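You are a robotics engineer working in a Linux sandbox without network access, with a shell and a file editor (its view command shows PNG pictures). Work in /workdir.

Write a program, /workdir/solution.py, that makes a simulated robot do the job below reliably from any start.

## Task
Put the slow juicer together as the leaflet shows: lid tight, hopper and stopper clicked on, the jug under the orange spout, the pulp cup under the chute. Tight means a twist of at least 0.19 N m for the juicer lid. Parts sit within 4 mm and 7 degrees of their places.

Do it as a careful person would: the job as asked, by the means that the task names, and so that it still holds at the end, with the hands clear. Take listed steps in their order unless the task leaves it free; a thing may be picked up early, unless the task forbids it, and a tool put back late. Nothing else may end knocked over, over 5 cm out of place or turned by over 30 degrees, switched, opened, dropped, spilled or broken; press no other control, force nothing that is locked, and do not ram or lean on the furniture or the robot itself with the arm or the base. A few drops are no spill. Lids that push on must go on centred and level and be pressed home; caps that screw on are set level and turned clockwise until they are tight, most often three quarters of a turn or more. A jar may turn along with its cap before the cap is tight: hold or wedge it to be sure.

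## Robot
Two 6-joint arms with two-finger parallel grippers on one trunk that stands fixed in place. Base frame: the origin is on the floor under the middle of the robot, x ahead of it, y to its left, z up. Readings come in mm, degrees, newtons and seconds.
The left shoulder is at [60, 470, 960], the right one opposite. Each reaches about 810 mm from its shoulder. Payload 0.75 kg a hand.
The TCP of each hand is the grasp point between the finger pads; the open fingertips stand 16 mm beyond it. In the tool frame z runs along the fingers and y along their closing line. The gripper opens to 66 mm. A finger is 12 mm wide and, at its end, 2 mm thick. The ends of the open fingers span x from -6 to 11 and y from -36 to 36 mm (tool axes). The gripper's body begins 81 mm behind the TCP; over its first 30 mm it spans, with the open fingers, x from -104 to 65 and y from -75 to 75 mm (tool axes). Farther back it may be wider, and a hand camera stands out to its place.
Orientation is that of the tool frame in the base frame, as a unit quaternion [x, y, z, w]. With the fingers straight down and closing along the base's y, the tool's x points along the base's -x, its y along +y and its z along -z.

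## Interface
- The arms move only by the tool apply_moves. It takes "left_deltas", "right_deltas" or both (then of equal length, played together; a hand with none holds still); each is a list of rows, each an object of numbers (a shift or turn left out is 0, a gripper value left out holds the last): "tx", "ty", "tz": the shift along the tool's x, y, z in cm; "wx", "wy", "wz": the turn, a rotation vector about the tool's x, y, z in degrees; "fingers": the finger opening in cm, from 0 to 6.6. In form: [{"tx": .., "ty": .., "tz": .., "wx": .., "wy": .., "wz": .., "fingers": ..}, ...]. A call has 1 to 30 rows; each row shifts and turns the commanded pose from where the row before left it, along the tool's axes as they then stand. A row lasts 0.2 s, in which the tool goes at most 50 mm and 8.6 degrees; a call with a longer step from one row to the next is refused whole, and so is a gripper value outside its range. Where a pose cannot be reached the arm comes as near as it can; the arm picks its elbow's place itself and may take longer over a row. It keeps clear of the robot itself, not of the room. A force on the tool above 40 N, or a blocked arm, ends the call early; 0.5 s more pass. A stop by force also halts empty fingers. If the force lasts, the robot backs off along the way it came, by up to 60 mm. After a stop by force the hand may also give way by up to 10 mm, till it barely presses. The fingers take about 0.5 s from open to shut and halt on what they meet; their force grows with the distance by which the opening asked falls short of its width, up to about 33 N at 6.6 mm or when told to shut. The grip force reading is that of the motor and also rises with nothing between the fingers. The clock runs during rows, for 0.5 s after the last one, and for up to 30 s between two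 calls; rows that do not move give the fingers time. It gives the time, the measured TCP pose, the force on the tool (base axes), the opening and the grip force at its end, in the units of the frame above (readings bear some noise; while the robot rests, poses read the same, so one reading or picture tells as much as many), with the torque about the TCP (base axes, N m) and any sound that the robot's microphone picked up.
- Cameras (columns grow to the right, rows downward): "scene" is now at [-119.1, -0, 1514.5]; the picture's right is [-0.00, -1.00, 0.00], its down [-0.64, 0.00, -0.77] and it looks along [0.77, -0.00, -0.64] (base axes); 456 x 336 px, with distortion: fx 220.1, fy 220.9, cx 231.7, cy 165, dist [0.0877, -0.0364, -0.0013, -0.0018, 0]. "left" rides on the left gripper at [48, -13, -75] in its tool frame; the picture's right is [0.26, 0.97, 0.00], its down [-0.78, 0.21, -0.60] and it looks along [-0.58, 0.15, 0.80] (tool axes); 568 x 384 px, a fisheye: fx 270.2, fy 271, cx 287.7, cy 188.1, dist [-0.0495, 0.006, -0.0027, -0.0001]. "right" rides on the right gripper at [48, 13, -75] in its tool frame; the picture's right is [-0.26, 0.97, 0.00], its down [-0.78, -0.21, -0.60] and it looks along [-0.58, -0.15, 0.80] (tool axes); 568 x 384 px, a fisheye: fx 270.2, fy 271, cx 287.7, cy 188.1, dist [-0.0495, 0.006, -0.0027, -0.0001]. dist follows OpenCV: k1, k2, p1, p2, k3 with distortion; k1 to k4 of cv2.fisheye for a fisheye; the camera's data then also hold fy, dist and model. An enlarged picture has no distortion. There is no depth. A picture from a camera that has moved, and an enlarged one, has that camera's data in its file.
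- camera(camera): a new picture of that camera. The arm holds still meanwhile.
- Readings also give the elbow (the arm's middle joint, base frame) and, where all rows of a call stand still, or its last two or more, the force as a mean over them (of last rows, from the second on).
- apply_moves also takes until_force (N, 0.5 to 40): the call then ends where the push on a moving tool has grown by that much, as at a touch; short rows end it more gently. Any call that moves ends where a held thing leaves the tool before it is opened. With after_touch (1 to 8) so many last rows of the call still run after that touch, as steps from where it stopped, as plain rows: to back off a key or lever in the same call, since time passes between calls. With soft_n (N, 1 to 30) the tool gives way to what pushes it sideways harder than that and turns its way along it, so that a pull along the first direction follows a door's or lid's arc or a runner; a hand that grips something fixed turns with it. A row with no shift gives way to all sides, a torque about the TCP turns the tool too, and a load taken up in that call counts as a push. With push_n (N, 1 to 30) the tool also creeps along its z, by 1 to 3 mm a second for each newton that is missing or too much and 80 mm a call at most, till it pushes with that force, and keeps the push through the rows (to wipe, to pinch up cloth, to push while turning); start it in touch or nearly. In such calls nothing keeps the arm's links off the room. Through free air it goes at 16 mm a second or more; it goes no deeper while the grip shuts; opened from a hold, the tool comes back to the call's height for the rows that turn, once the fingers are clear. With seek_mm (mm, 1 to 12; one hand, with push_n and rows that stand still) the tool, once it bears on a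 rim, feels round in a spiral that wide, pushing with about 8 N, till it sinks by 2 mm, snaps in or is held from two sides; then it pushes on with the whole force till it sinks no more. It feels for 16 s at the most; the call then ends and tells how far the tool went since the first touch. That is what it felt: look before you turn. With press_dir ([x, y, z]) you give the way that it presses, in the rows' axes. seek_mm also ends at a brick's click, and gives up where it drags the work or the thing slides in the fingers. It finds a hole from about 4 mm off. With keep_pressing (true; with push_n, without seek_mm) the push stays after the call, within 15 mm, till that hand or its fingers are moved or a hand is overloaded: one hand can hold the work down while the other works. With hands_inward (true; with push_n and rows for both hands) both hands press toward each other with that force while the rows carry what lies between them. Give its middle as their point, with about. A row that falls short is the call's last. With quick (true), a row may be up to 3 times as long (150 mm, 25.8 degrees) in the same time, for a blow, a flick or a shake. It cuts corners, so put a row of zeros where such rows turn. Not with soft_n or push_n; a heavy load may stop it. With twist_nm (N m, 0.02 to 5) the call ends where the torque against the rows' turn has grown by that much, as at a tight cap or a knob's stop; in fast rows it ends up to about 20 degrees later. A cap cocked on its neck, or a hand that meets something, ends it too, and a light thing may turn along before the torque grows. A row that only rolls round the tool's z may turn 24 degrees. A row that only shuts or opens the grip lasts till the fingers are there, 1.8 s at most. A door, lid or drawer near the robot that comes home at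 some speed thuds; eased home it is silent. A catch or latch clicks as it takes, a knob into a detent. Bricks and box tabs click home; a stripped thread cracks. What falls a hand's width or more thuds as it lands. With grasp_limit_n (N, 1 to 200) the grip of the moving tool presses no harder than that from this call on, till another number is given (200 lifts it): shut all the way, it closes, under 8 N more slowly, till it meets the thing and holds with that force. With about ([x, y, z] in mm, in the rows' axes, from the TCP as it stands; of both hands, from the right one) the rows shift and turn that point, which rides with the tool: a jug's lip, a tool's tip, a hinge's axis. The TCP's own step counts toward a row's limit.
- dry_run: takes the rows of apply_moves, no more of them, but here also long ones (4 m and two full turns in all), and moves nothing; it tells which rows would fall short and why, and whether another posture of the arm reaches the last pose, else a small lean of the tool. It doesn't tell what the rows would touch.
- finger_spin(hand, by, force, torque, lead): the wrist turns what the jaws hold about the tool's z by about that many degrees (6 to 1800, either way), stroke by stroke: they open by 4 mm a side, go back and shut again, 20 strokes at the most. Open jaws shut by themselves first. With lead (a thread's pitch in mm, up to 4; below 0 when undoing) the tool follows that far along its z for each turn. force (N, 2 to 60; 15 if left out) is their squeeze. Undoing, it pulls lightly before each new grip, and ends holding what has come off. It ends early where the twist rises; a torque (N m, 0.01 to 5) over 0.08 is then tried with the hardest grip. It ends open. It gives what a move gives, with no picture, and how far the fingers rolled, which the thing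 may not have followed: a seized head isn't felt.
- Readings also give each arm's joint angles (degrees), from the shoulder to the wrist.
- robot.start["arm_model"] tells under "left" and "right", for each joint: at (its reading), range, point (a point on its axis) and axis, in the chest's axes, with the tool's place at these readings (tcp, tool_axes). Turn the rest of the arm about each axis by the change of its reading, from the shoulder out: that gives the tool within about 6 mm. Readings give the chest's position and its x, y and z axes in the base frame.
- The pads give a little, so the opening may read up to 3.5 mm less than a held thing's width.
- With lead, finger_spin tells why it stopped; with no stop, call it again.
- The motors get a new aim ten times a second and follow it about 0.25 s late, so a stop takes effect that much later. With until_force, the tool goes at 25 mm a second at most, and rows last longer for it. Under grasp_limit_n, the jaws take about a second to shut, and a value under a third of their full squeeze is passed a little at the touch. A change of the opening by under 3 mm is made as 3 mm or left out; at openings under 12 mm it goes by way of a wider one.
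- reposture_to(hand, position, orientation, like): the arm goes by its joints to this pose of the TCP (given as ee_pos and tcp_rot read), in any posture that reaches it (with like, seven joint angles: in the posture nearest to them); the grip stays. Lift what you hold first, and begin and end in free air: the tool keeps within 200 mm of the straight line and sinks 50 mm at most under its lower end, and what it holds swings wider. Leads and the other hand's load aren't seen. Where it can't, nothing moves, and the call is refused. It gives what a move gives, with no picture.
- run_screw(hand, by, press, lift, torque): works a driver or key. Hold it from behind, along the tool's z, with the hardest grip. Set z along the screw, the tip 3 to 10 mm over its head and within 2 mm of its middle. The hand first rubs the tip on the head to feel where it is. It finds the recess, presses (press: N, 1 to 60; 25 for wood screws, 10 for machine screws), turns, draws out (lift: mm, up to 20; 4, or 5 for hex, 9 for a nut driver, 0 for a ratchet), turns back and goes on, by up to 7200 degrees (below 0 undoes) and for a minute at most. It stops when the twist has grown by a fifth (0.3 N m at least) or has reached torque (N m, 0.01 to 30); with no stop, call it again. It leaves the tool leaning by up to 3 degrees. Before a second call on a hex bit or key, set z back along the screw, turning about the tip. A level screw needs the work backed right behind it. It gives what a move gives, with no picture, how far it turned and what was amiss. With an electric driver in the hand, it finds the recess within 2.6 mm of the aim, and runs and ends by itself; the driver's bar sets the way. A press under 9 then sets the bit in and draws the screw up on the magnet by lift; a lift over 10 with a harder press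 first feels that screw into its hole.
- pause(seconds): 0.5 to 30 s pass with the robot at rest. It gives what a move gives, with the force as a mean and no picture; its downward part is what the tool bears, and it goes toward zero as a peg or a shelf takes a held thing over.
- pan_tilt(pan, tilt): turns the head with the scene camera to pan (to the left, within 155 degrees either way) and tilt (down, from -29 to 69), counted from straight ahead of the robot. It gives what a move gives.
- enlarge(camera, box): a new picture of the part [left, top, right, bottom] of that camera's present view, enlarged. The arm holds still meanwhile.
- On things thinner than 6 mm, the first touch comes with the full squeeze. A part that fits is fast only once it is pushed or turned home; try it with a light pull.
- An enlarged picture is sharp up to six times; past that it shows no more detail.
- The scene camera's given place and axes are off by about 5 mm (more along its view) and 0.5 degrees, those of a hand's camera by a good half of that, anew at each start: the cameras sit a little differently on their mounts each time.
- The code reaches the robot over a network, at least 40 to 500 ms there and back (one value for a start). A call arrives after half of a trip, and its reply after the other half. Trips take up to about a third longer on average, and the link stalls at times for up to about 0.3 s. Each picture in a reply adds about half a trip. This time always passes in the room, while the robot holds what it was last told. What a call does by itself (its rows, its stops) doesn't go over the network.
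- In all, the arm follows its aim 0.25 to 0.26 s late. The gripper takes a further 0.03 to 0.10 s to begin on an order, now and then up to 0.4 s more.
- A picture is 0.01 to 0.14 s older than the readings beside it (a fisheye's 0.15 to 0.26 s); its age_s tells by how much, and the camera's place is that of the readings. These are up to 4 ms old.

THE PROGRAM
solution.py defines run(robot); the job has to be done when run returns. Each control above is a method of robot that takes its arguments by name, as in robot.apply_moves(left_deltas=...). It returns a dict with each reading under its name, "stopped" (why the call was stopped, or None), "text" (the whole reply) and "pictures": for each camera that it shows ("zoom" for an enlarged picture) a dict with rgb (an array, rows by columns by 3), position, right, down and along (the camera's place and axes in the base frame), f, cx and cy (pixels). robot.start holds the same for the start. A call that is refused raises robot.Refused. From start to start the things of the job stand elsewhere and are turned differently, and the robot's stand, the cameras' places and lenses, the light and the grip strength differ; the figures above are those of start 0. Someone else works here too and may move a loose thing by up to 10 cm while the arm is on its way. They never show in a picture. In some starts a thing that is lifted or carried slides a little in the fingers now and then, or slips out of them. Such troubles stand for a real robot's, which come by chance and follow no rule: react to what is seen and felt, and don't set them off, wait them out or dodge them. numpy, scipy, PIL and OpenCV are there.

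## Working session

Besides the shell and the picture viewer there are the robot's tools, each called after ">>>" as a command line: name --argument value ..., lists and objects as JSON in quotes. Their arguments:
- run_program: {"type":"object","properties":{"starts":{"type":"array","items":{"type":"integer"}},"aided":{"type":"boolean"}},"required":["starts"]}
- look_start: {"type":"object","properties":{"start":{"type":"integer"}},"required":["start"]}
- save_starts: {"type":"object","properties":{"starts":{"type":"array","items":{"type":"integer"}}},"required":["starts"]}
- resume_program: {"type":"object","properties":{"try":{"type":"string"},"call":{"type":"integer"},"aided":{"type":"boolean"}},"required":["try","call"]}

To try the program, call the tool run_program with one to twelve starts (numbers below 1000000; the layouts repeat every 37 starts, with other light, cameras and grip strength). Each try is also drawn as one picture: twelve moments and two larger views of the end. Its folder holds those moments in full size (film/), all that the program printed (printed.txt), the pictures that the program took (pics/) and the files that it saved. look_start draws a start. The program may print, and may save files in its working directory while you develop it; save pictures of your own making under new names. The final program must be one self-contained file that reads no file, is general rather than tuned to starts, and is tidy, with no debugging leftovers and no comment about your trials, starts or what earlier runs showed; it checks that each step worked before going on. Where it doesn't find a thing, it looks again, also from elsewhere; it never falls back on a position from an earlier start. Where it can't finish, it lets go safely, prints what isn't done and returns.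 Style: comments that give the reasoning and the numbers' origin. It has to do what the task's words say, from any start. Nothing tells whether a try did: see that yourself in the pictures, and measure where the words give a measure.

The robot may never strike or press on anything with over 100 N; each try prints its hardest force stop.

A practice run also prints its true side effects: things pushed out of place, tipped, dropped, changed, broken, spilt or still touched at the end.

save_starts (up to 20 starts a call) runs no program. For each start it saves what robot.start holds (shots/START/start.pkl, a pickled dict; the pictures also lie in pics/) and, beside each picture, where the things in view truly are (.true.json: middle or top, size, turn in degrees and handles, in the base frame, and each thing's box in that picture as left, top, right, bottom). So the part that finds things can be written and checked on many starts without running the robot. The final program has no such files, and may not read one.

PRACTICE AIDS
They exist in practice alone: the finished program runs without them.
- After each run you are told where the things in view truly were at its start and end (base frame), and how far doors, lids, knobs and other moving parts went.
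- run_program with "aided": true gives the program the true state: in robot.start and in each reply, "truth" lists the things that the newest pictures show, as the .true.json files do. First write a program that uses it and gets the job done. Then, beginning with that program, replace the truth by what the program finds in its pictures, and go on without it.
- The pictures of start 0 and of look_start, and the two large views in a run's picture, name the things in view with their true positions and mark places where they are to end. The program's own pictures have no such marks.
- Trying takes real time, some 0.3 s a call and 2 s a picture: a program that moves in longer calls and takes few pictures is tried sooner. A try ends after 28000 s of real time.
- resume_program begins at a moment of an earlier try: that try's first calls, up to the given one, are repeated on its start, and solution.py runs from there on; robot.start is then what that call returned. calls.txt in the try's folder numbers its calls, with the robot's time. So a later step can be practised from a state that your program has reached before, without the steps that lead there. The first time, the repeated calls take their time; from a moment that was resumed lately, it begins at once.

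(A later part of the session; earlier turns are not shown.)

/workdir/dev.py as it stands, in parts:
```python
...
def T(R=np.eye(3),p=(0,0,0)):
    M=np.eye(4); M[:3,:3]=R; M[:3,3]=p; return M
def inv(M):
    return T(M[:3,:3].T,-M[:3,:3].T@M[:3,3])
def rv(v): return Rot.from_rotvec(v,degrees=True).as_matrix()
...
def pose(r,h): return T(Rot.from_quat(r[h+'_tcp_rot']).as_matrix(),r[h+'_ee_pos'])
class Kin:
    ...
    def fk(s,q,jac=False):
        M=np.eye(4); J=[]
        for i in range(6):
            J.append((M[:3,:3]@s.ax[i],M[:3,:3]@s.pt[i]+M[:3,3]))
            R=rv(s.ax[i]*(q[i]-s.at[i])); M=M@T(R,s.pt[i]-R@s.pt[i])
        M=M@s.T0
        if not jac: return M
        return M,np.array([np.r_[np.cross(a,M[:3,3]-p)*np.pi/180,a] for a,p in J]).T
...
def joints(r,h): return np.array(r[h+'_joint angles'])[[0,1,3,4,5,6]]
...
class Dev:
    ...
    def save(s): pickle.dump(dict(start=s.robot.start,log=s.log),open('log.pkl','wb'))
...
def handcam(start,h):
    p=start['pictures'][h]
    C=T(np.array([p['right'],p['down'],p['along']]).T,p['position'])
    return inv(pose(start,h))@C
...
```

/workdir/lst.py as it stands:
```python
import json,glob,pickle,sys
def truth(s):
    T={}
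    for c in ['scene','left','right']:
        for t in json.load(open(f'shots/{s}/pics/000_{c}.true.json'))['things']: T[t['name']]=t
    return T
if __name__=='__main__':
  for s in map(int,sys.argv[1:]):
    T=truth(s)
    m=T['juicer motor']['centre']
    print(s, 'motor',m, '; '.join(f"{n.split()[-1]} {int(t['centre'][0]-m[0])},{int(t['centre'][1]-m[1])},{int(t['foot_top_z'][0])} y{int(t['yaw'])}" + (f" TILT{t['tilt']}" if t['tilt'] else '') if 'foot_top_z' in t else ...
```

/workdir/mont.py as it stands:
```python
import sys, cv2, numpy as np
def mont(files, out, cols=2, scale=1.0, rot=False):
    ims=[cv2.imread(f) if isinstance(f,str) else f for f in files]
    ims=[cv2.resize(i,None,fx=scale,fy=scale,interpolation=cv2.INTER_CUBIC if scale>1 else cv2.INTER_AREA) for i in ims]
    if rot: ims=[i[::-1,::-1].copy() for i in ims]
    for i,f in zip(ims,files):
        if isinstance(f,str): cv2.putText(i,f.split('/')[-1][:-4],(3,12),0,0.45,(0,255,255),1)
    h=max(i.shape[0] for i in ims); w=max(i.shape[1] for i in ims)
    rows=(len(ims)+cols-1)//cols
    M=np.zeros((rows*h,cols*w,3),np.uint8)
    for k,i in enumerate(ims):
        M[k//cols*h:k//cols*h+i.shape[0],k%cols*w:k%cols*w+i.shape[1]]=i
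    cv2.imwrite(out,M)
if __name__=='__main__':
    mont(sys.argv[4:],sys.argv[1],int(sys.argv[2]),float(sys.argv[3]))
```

View /workdir/tmp/a.png

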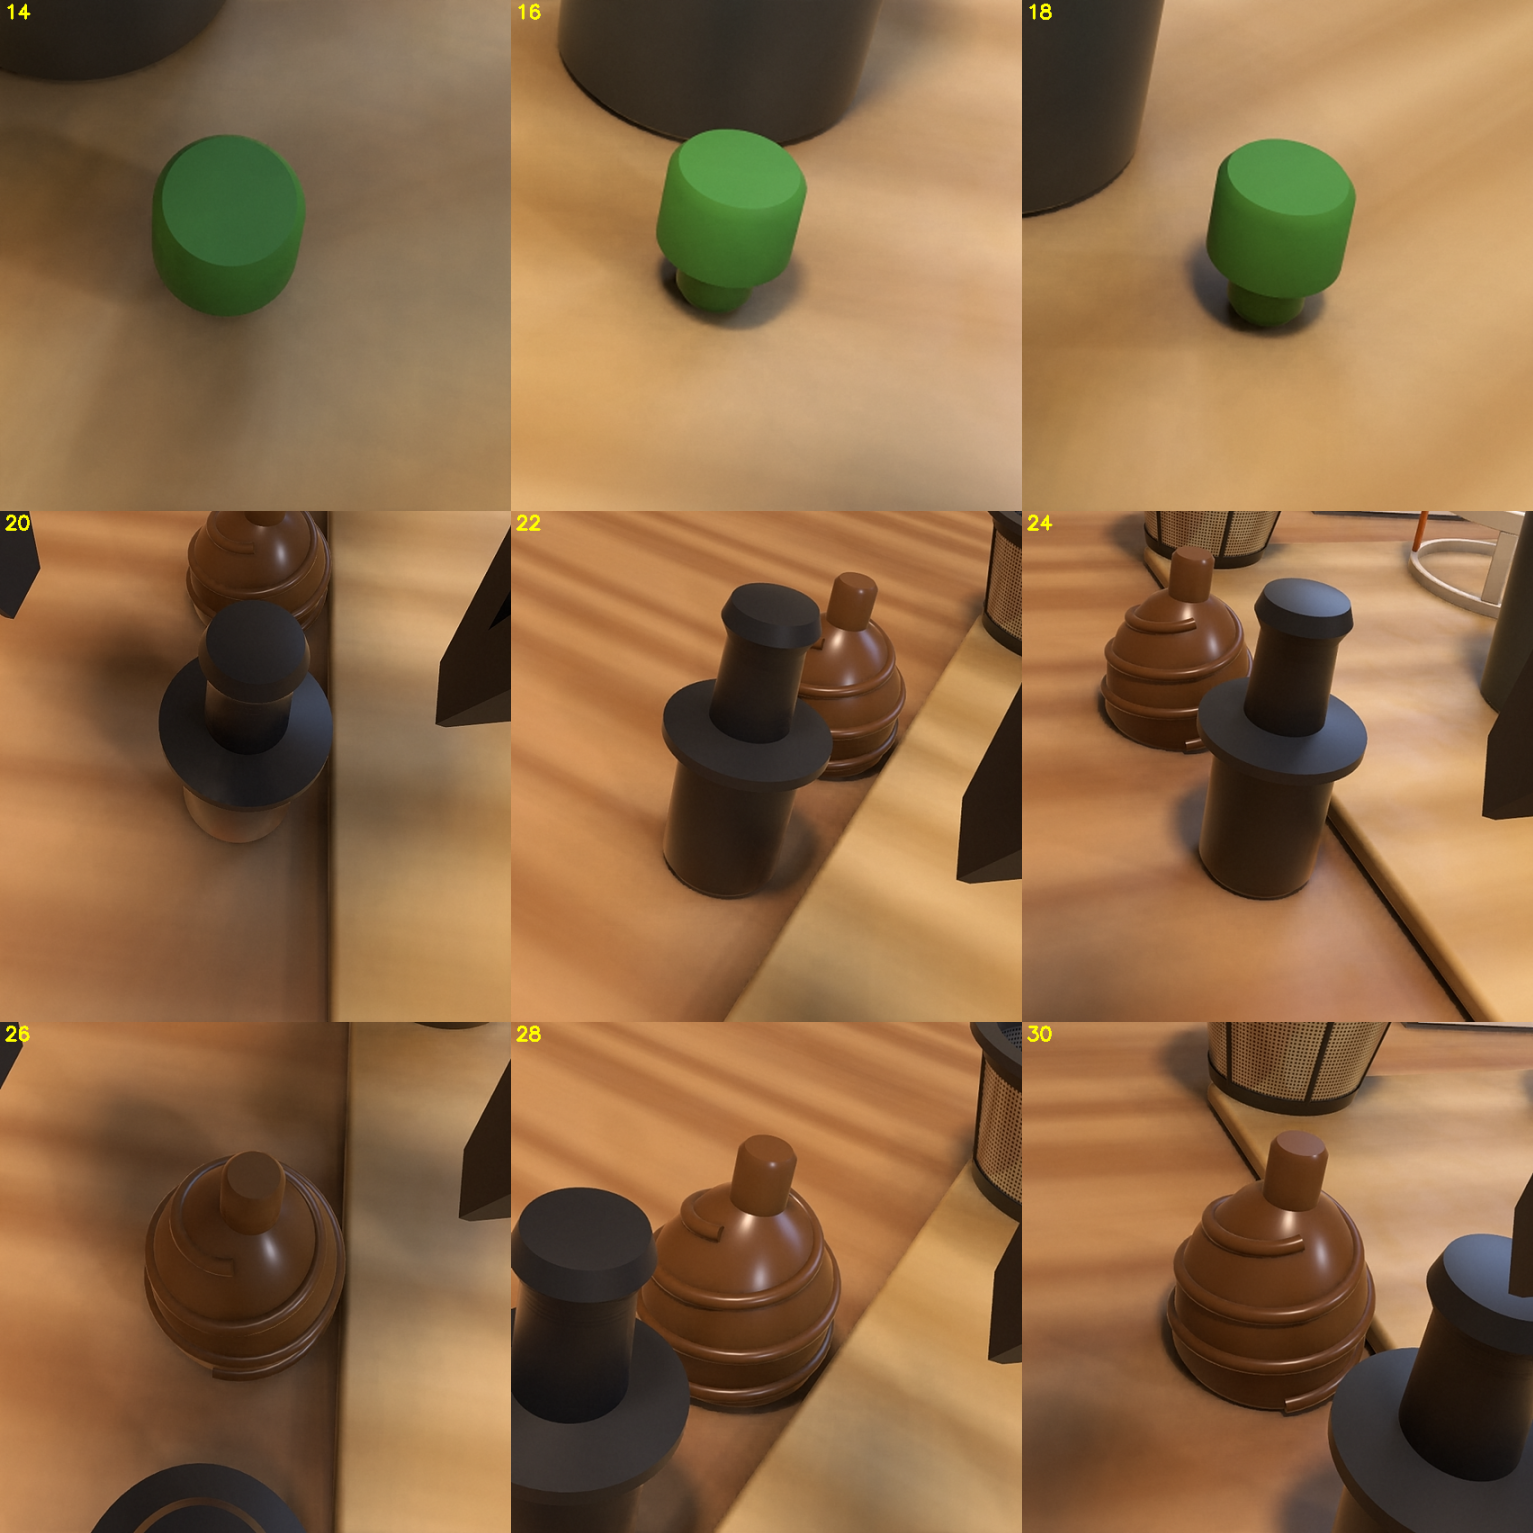

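View /workdir/tmp/b.png

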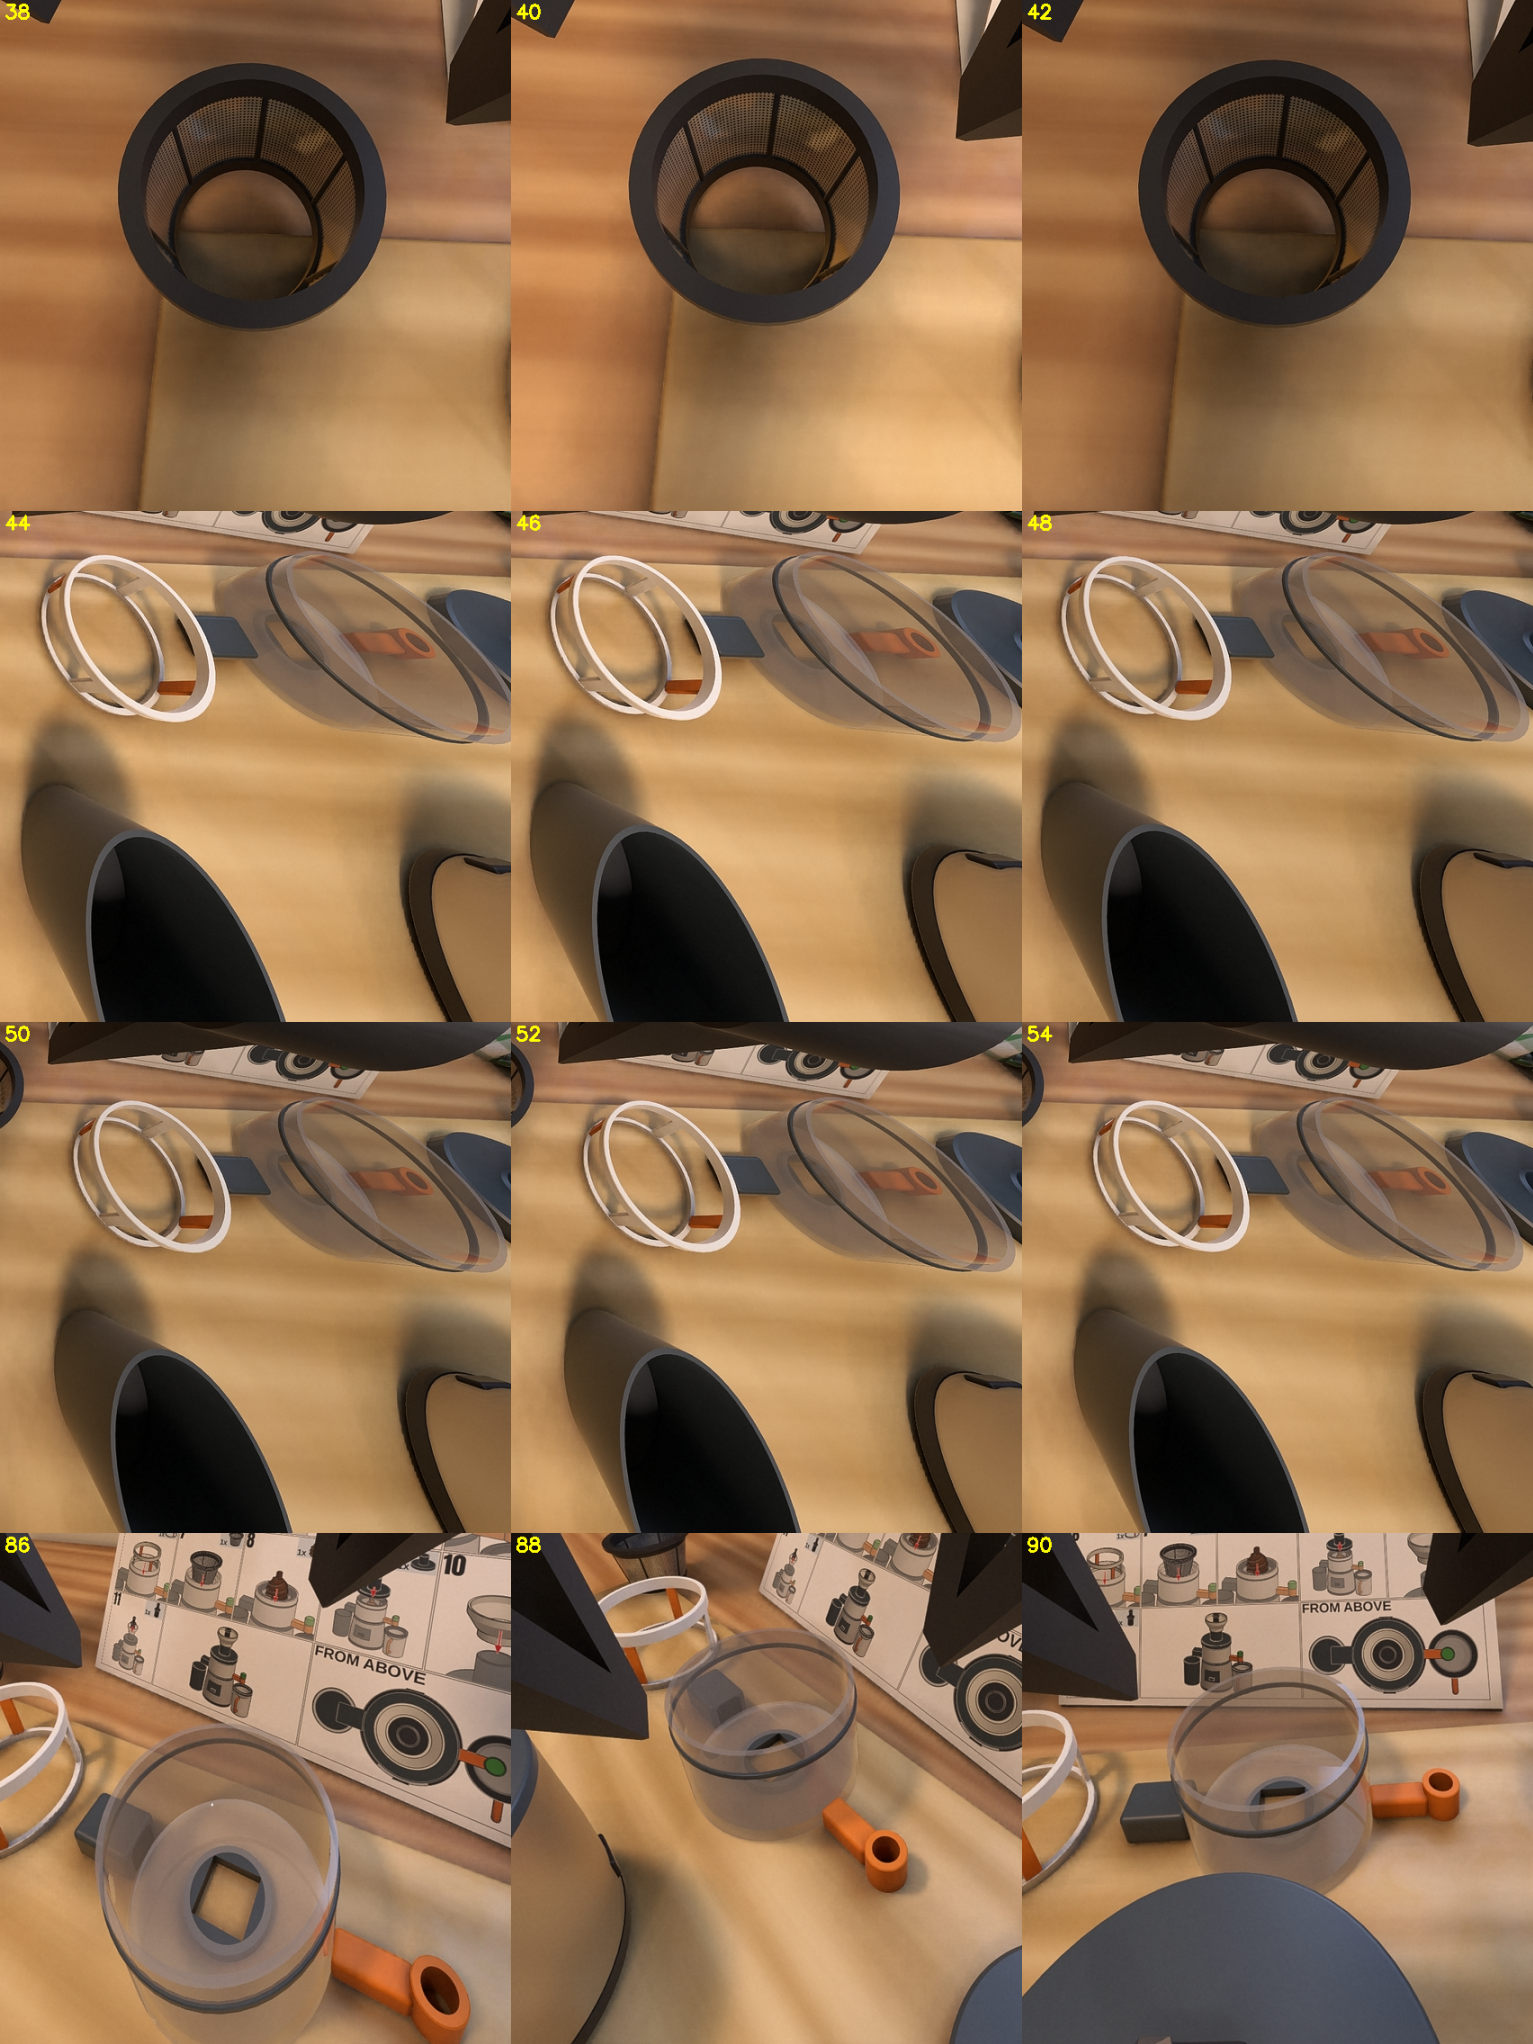

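View /workdir/tmp/d.png

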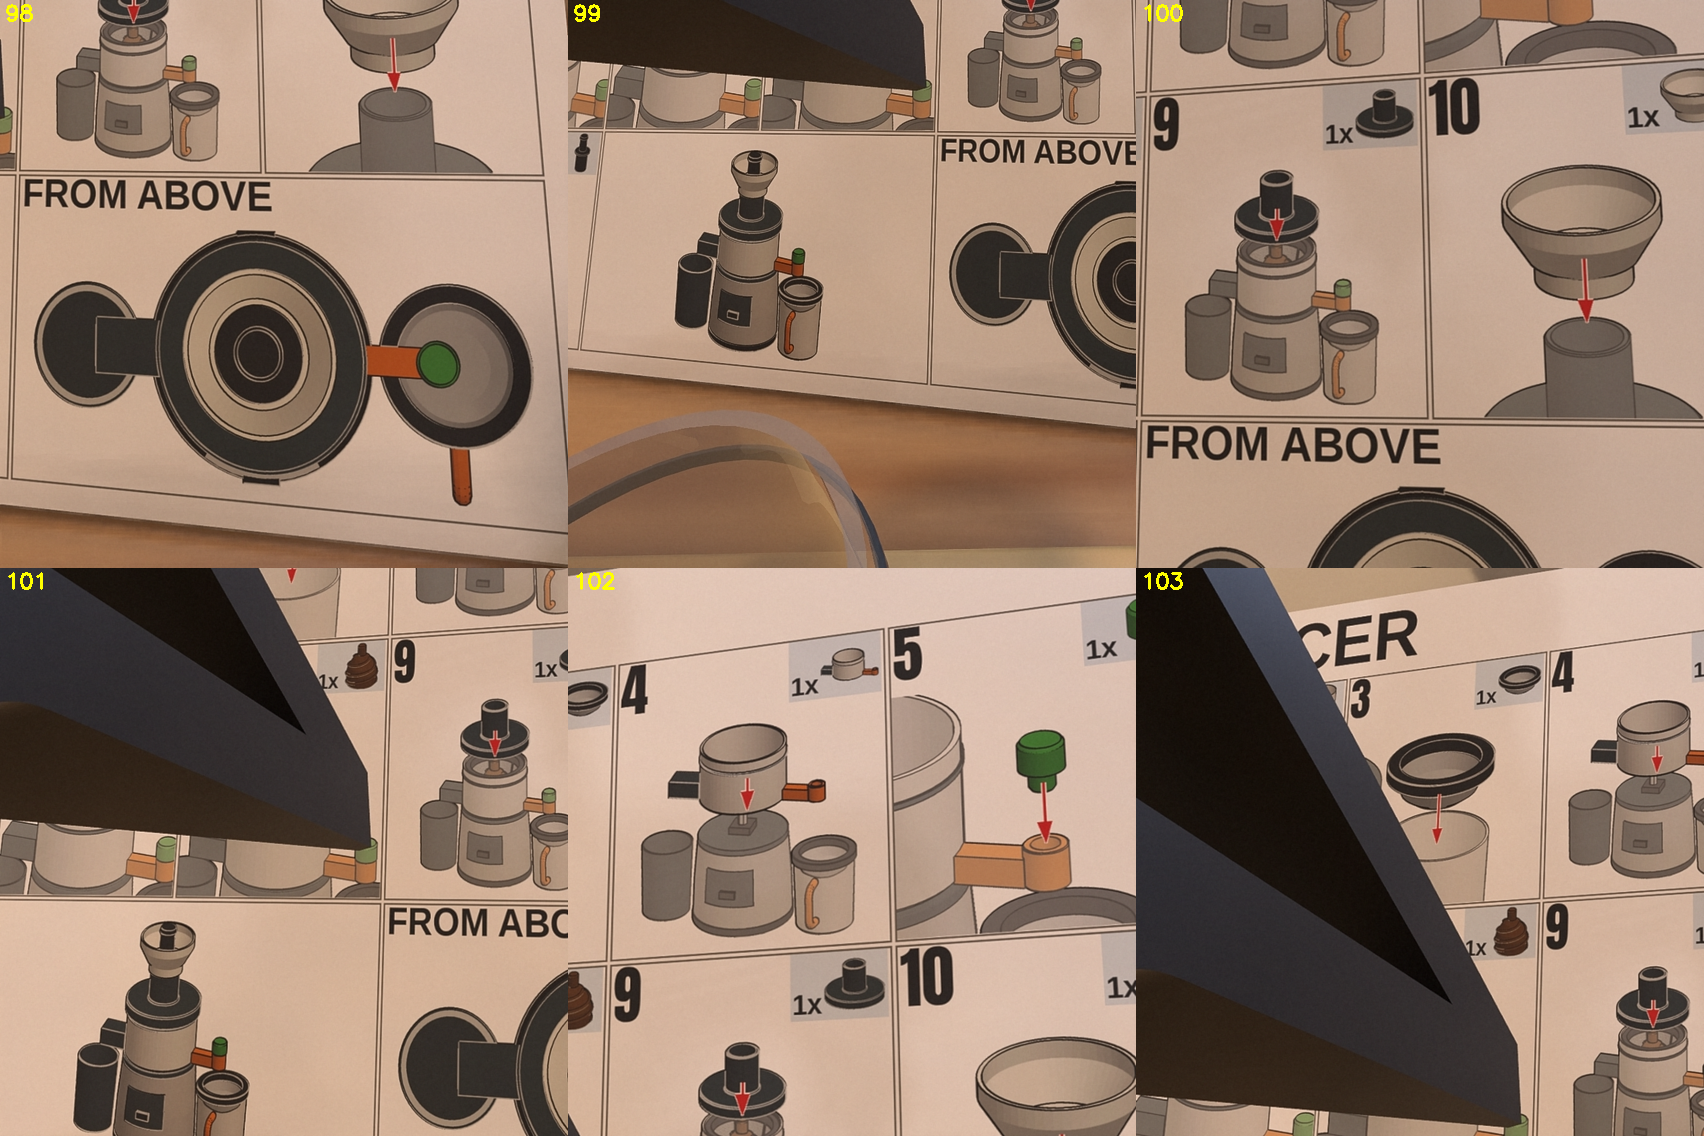

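```bash
cd /workdir; python3 - <<'EOF'
import pickle, numpy as np, cv2
from scipy.optimize import least_squares
from dev import *
L=pickle.load(open('runs/006_start0/log.pkl','rb'))['log']
p=L[98]['pic']; im=p['rgb'][::-1,::-1,::-1].copy()
# panel corners in the 180-degree turned picture
g=cv2.cvtColor(im,cv2.COLOR_BGR2GRAY).astype(np.float32)
def line(a,b):
    a,b=np.array(a,float),np.array(b,float); n=np.array([a[1]-b[1],b[0]-a[0]]); n/=np.linalg.norm(n); P=[]
    for t in np.linspace(0.05,0.95,60):
        c=a+(b-a)*t; s=np.linspace(-2.5,2.5,21); Q=(c+s[:,None]*n).astype(np.float32)
        v=cv2.remap(g,Q[None,:,0],Q[None,:,1],cv2.INTER_CUBIC)[0]; P.append(Q[np.argmin(v)])
    vx,vy,x,y=cv2.fitLine(np.array(P),cv2.DIST_HUBER,0,0.01,0.01)[:,0]
    return np.cross([x,y,1],[x+vx,y+vy,1])
c=[(19.5,175),(543,181),(573,533),(12.5,479)]
ls=[line(c[0],c[1]),line(c[1],(567,462)),line((12.5,479),(560,532)),line(c[3],c[0])]
C=[np.cross(ls[i-1],ls[i]) for i in range(4)]; C=np.array([x[:2]/x[2] for x in C]); print(C)
K=np.array([[p['f'],0,567-p['cx']],[0,p['f'],567-p['cy']],[0,0,1]])
H=cv2.getPerspectiveTransform(np.float32([[0,0],[1,0],[1,1],[0,1]]),np.float32(C))
A=np.linalg.inv(K)@H; asp=np.linalg.norm(A[:,1])/np.linalg.norm(A[:,0]); print('aspect',asp,'angle',np.degrees(np.arccos(A[:,0]@A[:,1]/np.linalg.norm(A[:,0])/np.linalg.norm(A[:,1]))))
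W=1400;Hh=int(W*asp)
M=cv2.getPerspectiveTransform(np.float32(C),np.float32([[0,0],[W,0],[W,W*asp],[0,W*asp]]))
o=cv2.warpPerspective(im,M,(W,Hh),flags=cv2.INTER_CUBIC); cv2.imwrite('tmp/top.png',o)
go=cv2.cvtColor(o,cv2.COLOR_BGR2GRAY).astype(np.float32)
np.save('tmp/top.npy',go)
EOF
```

```text
[[ 19.28039806 174.70999349]
 [543.49506105 180.30955193]
 [572.90066106 533.59868675]
 [ 11.18378855 478.16768718]]
aspect 0.5416281749982387 angle 90.02497819804685
```

View /workdir/tmp/top.png

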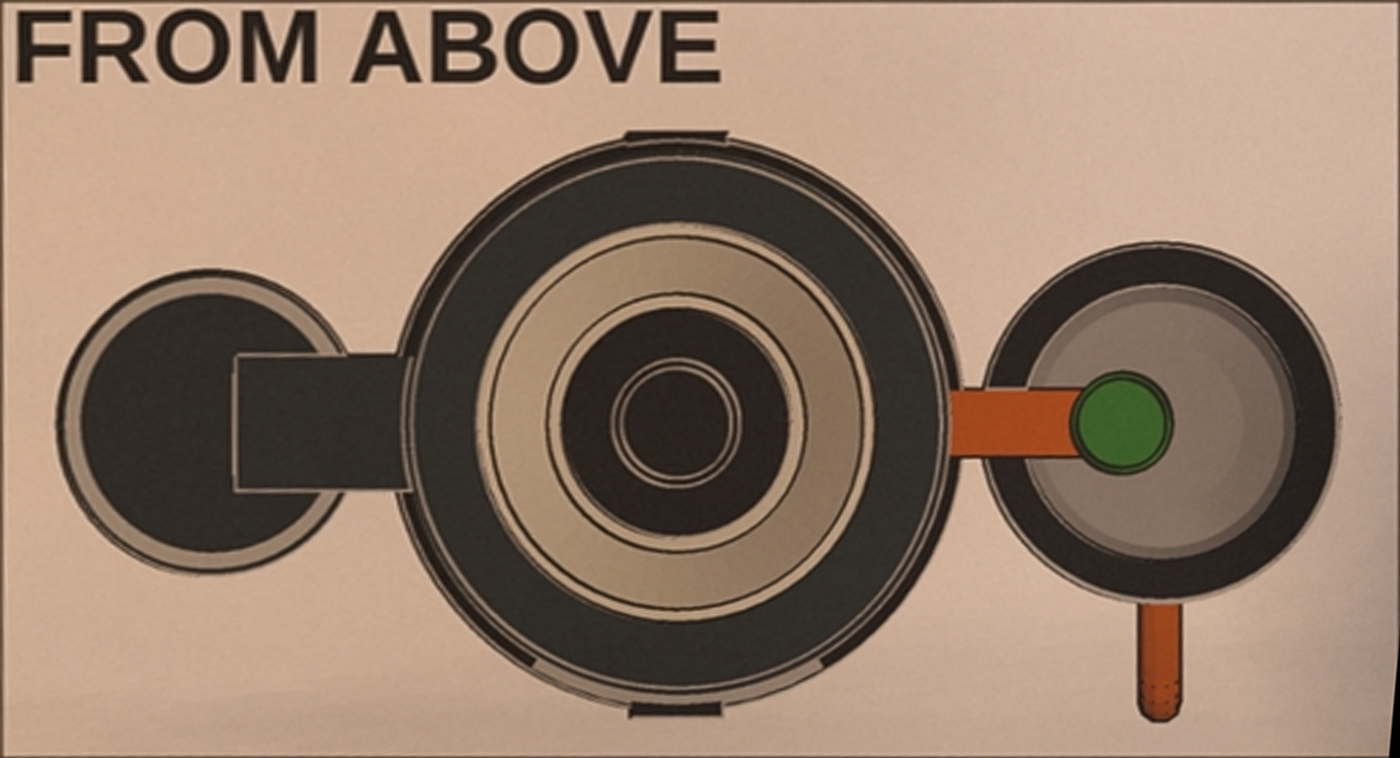

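View /workdir/tmp/c.png

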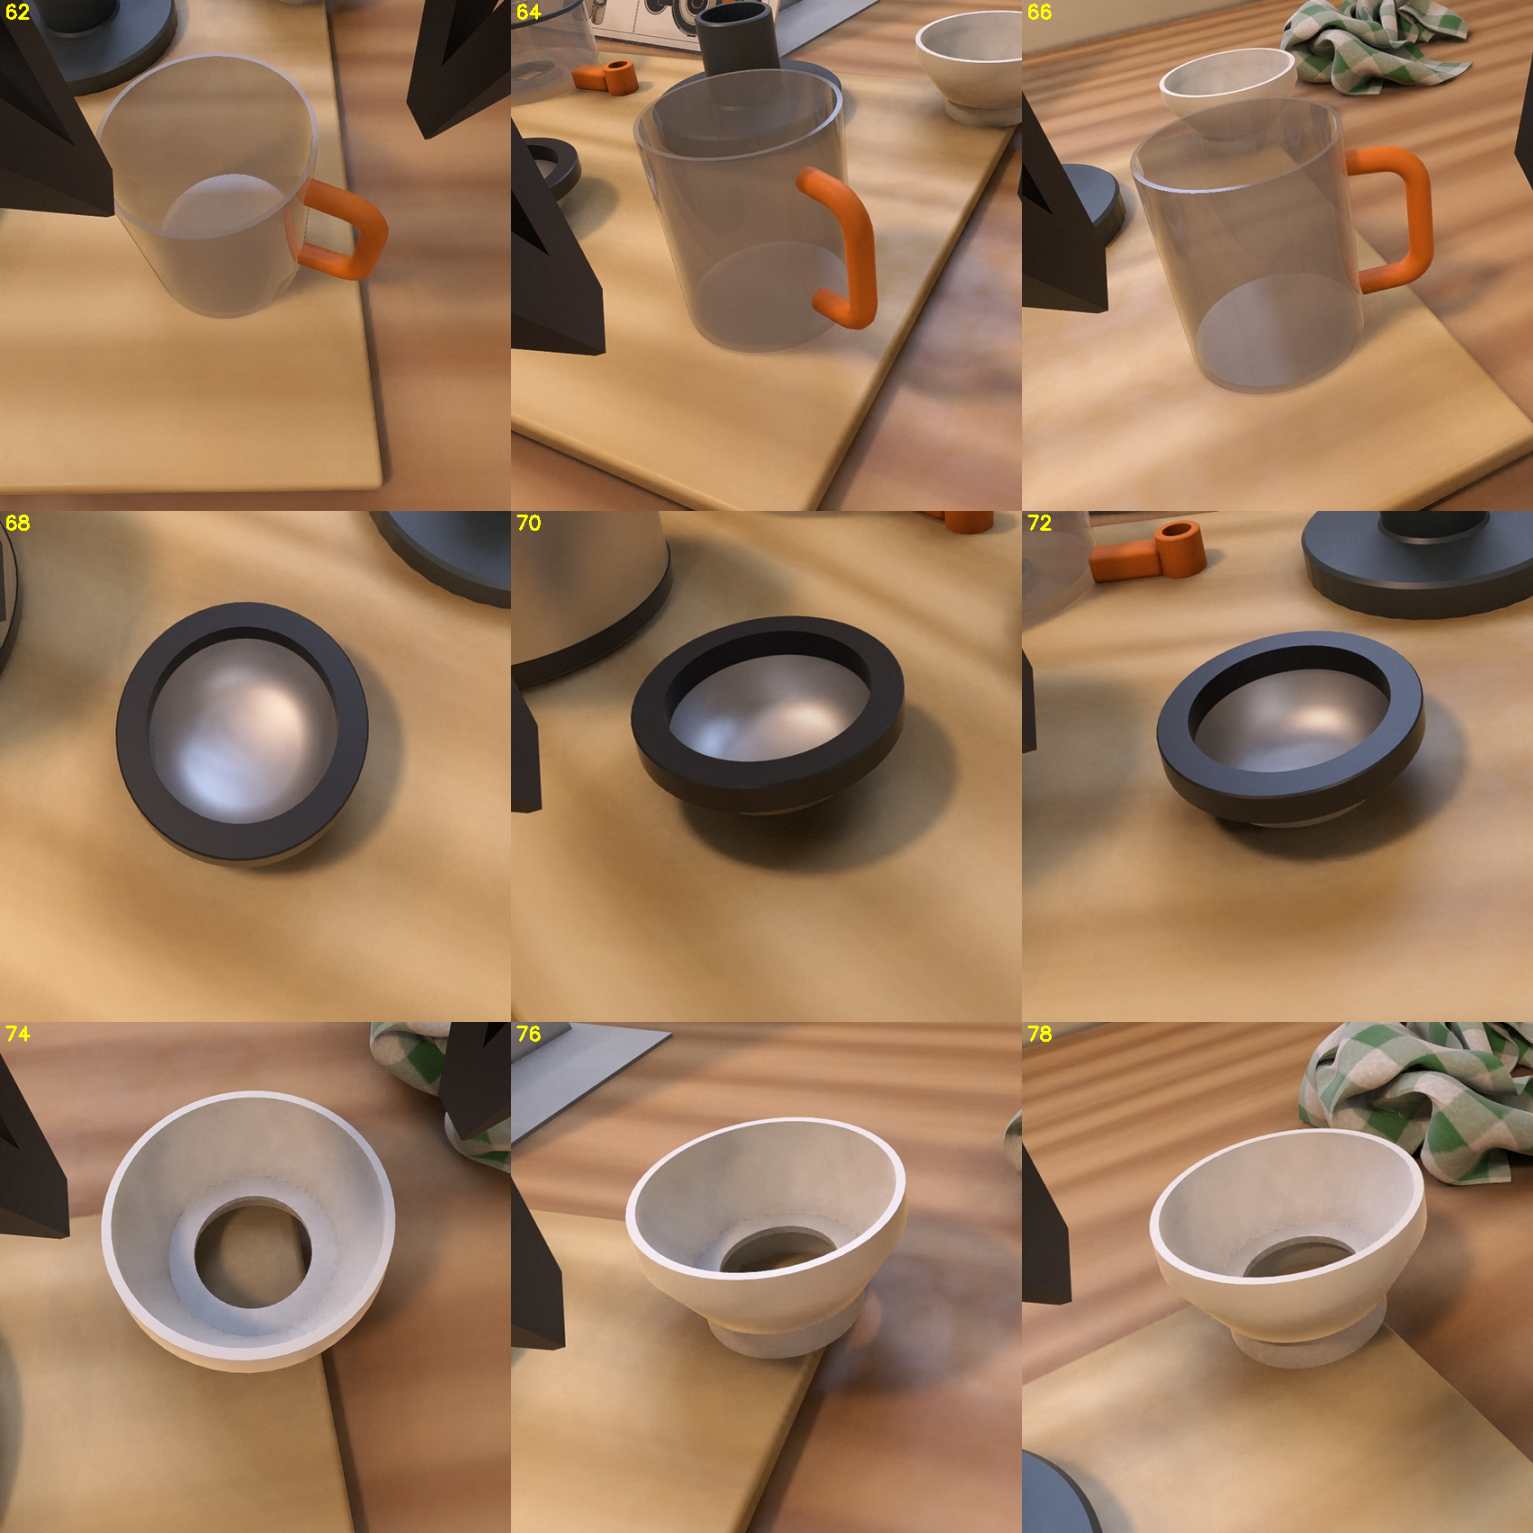

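```bash
cd /workdir
python3 - <<'EOF'
import pickle, numpy as np, cv2
from dev import *
from mont import *
np.set_printoptions(precision=2,suppress=True,linewidth=200)
D=pickle.load(open('runs/006_start0/log.pkl','rb')); L=D['log']; S=D['start']
def nominal(q,h):
    s=1 if h=='left' else -1
    M=T(rv([0,0,-s*q[0]]),[60,470*s,960])@T(rv([0,q[1],0]))@T(p=[59.55,0,300])@T(rv([0,q[2]-90+0,0]))
    return M
for h in ('left','right'):
    K=Kin(S,h)
    for l in L[13::6]:
        if l['cam']!=h: continue
        q=joints(l['r'],h); E=inv(K.fk(q))@pose(l['r'],h); E2=inv(l['cmd'][h])@pose(l['r'],h)
        print(h,q,E[:3,3],Rot.from_matrix(E[:3,:3]).as_rotvec(degrees=True),'| cmd',E2[:3,3],Rot.from_matrix(E2[:3,:3]).as_rotvec(degrees=True))
    print(handcam(S,h))
def sel(ids): 
    o=[]
    for i in ids:
        im=L[i]['pic']['rgb'][::-1,::-1,::-1].copy(); cv2.putText(im,str(i),(5,20),0,0.7,(0,255,255),2); o.append(im)
    return o
mont(sel([32,34,80,84,92,96]),'tmp/a.png',3,0.8)
EOF
```

```text
left [ 34.9   6.8 108.8   0.3  58.8  -0.1] [-0.11 -0.21 -0.15] [0.02 0.03 0.03] | cmd [-2.56  0.13 -7.41] [ 0.26 -0.62 -0.25]
left [  9.8  -1.3 119.5   1.   56.1  -1.2] [ 0.13 -0.09  0.18] [-0.02  0.05  0.02] | cmd [-1.29 -0.19 -5.51] [ 0.76 -0.71  0.15]
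left [ 7.9 14.  99.   1.  61.6 -0.9] [-0.1  -0.28  0.26] [ 0.04 -0.01  0.19] | cmd [-1.01 -0.39 -5.33] [ 0.88 -0.47  0.17]
left [29.5 16.6 94.7  0.5 63.1 -0.6] [-0.49 -0.12  0.5 ] [0.01 0.08 0.1 ] | cmd [-1.   -0.89 -7.24] [ 0.44 -0.57  0.32]
left [ 12.3  53.   15.9   1.4 104.4  -2.1] [-0.62 -0.   -0.54] [ 0.01 -0.05 -0.04] | cmd [  2.48  -0.93 -88.85] [ 1.29 -1.83  2.01]
left [ 12.3  53.2  15.6   1.4 105.3  -2.1] [ 0.07 -0.12 -0.4 ] [-0.03 -0.04 -0.05] | cmd [ 23.74 163.66 -89.71] [ -0.34  -1.17 -14.52]
left [ 12.3  53.8  13.3   1.4 107.   -2. ] [-0.12 -0.62  0.29] [-0.01 -0.04  0.12] | cmd [ 143.35  285.58 -142.48] [-10.03  33.03 -26.31]
left [ 12.4  53.9  12.4   1.4 107.6  -2. ] [-0.02  0.29  0.39] [-0.02  0.04  0.01] | cmd [143.88 378.78 -32.97] [ -2.81  -1.46 -39.18]
[[  0.26  -0.78  -0.58  48.15]
 [  0.97   0.2    0.15 -12.16]
 [ -0.    -0.6    0.8  -74.34]
 [  0.     0.     0.     1.  ]]
right [ 13.   -1.4 119.5   0.9  56.4  -0.6] [-0.28 -0.15  0.14] [-0.    0.04  0.1 ] | cmd [-2.49  0.04 -5.91] [-0.72 -0.51  0.48]
right [36.   9.9 90.1  0.3 74.8  0.1] [-0.14 -0.21  0.06] [-0.02 -0.05  0.12] | cmd [ 3.7  -0.01 -4.54] [-0.3  -0.29  0.48]
right [ 5.5 37.8 61.3  1.1 76.  -0.3] [-0.33 -0.24 -0.68] [-0.06 -0.04  0.03] | cmd [0.53 0.89 0.15] [-1.11  0.01  0.33]
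right [21.3 34.4 66.   0.8 74.5 -0.4] [-0.   -0.02 -0.22] [-0.01 -0.02 -0.11] | cmd [-0.76 -2.67 -5.96] [-0.74 -0.17  0.34]
right [38.8 48.2 32.   0.3 69.8  0.4] [-0.14 -0.29 -0.09] [0.08 0.05 0.12] | cmd [-1.83 -0.3  -3.33] [-0.15  0.01  0.76]
right [50.5 32.  55.6  0.  86.9  0.4] [-0.03 -0.14 -0.21] [-0.05  0.06  0.06] | cmd [ 0.09 -1.17 -6.83] [-0.04 -0.49  0.64]
right [ 31.4  44.9  46.4 -10.5  55.9  20.4] [-0.32  0.31 -0.37] [-0.02  0.02  0.11] | cmd [ 0.   -0.5   1.22] [-0.49  0.75  0.97]
right [ 31.4  44.9  46.4 -10.5  55.9  20.4] [-0.32  0.31 -0.37] [-0.02  0.02  0.11] | cmd [ 0.   -0.5   1.22] [-0.49  0.75  0.97]
[[ -0.26  -0.78  -0.58  48.13]
 [  0.97  -0.21  -0.15  12.24]
 [ -0.    -0.6    0.8  -75.24]
 [  0.     0.     0.     1.  ]]
```

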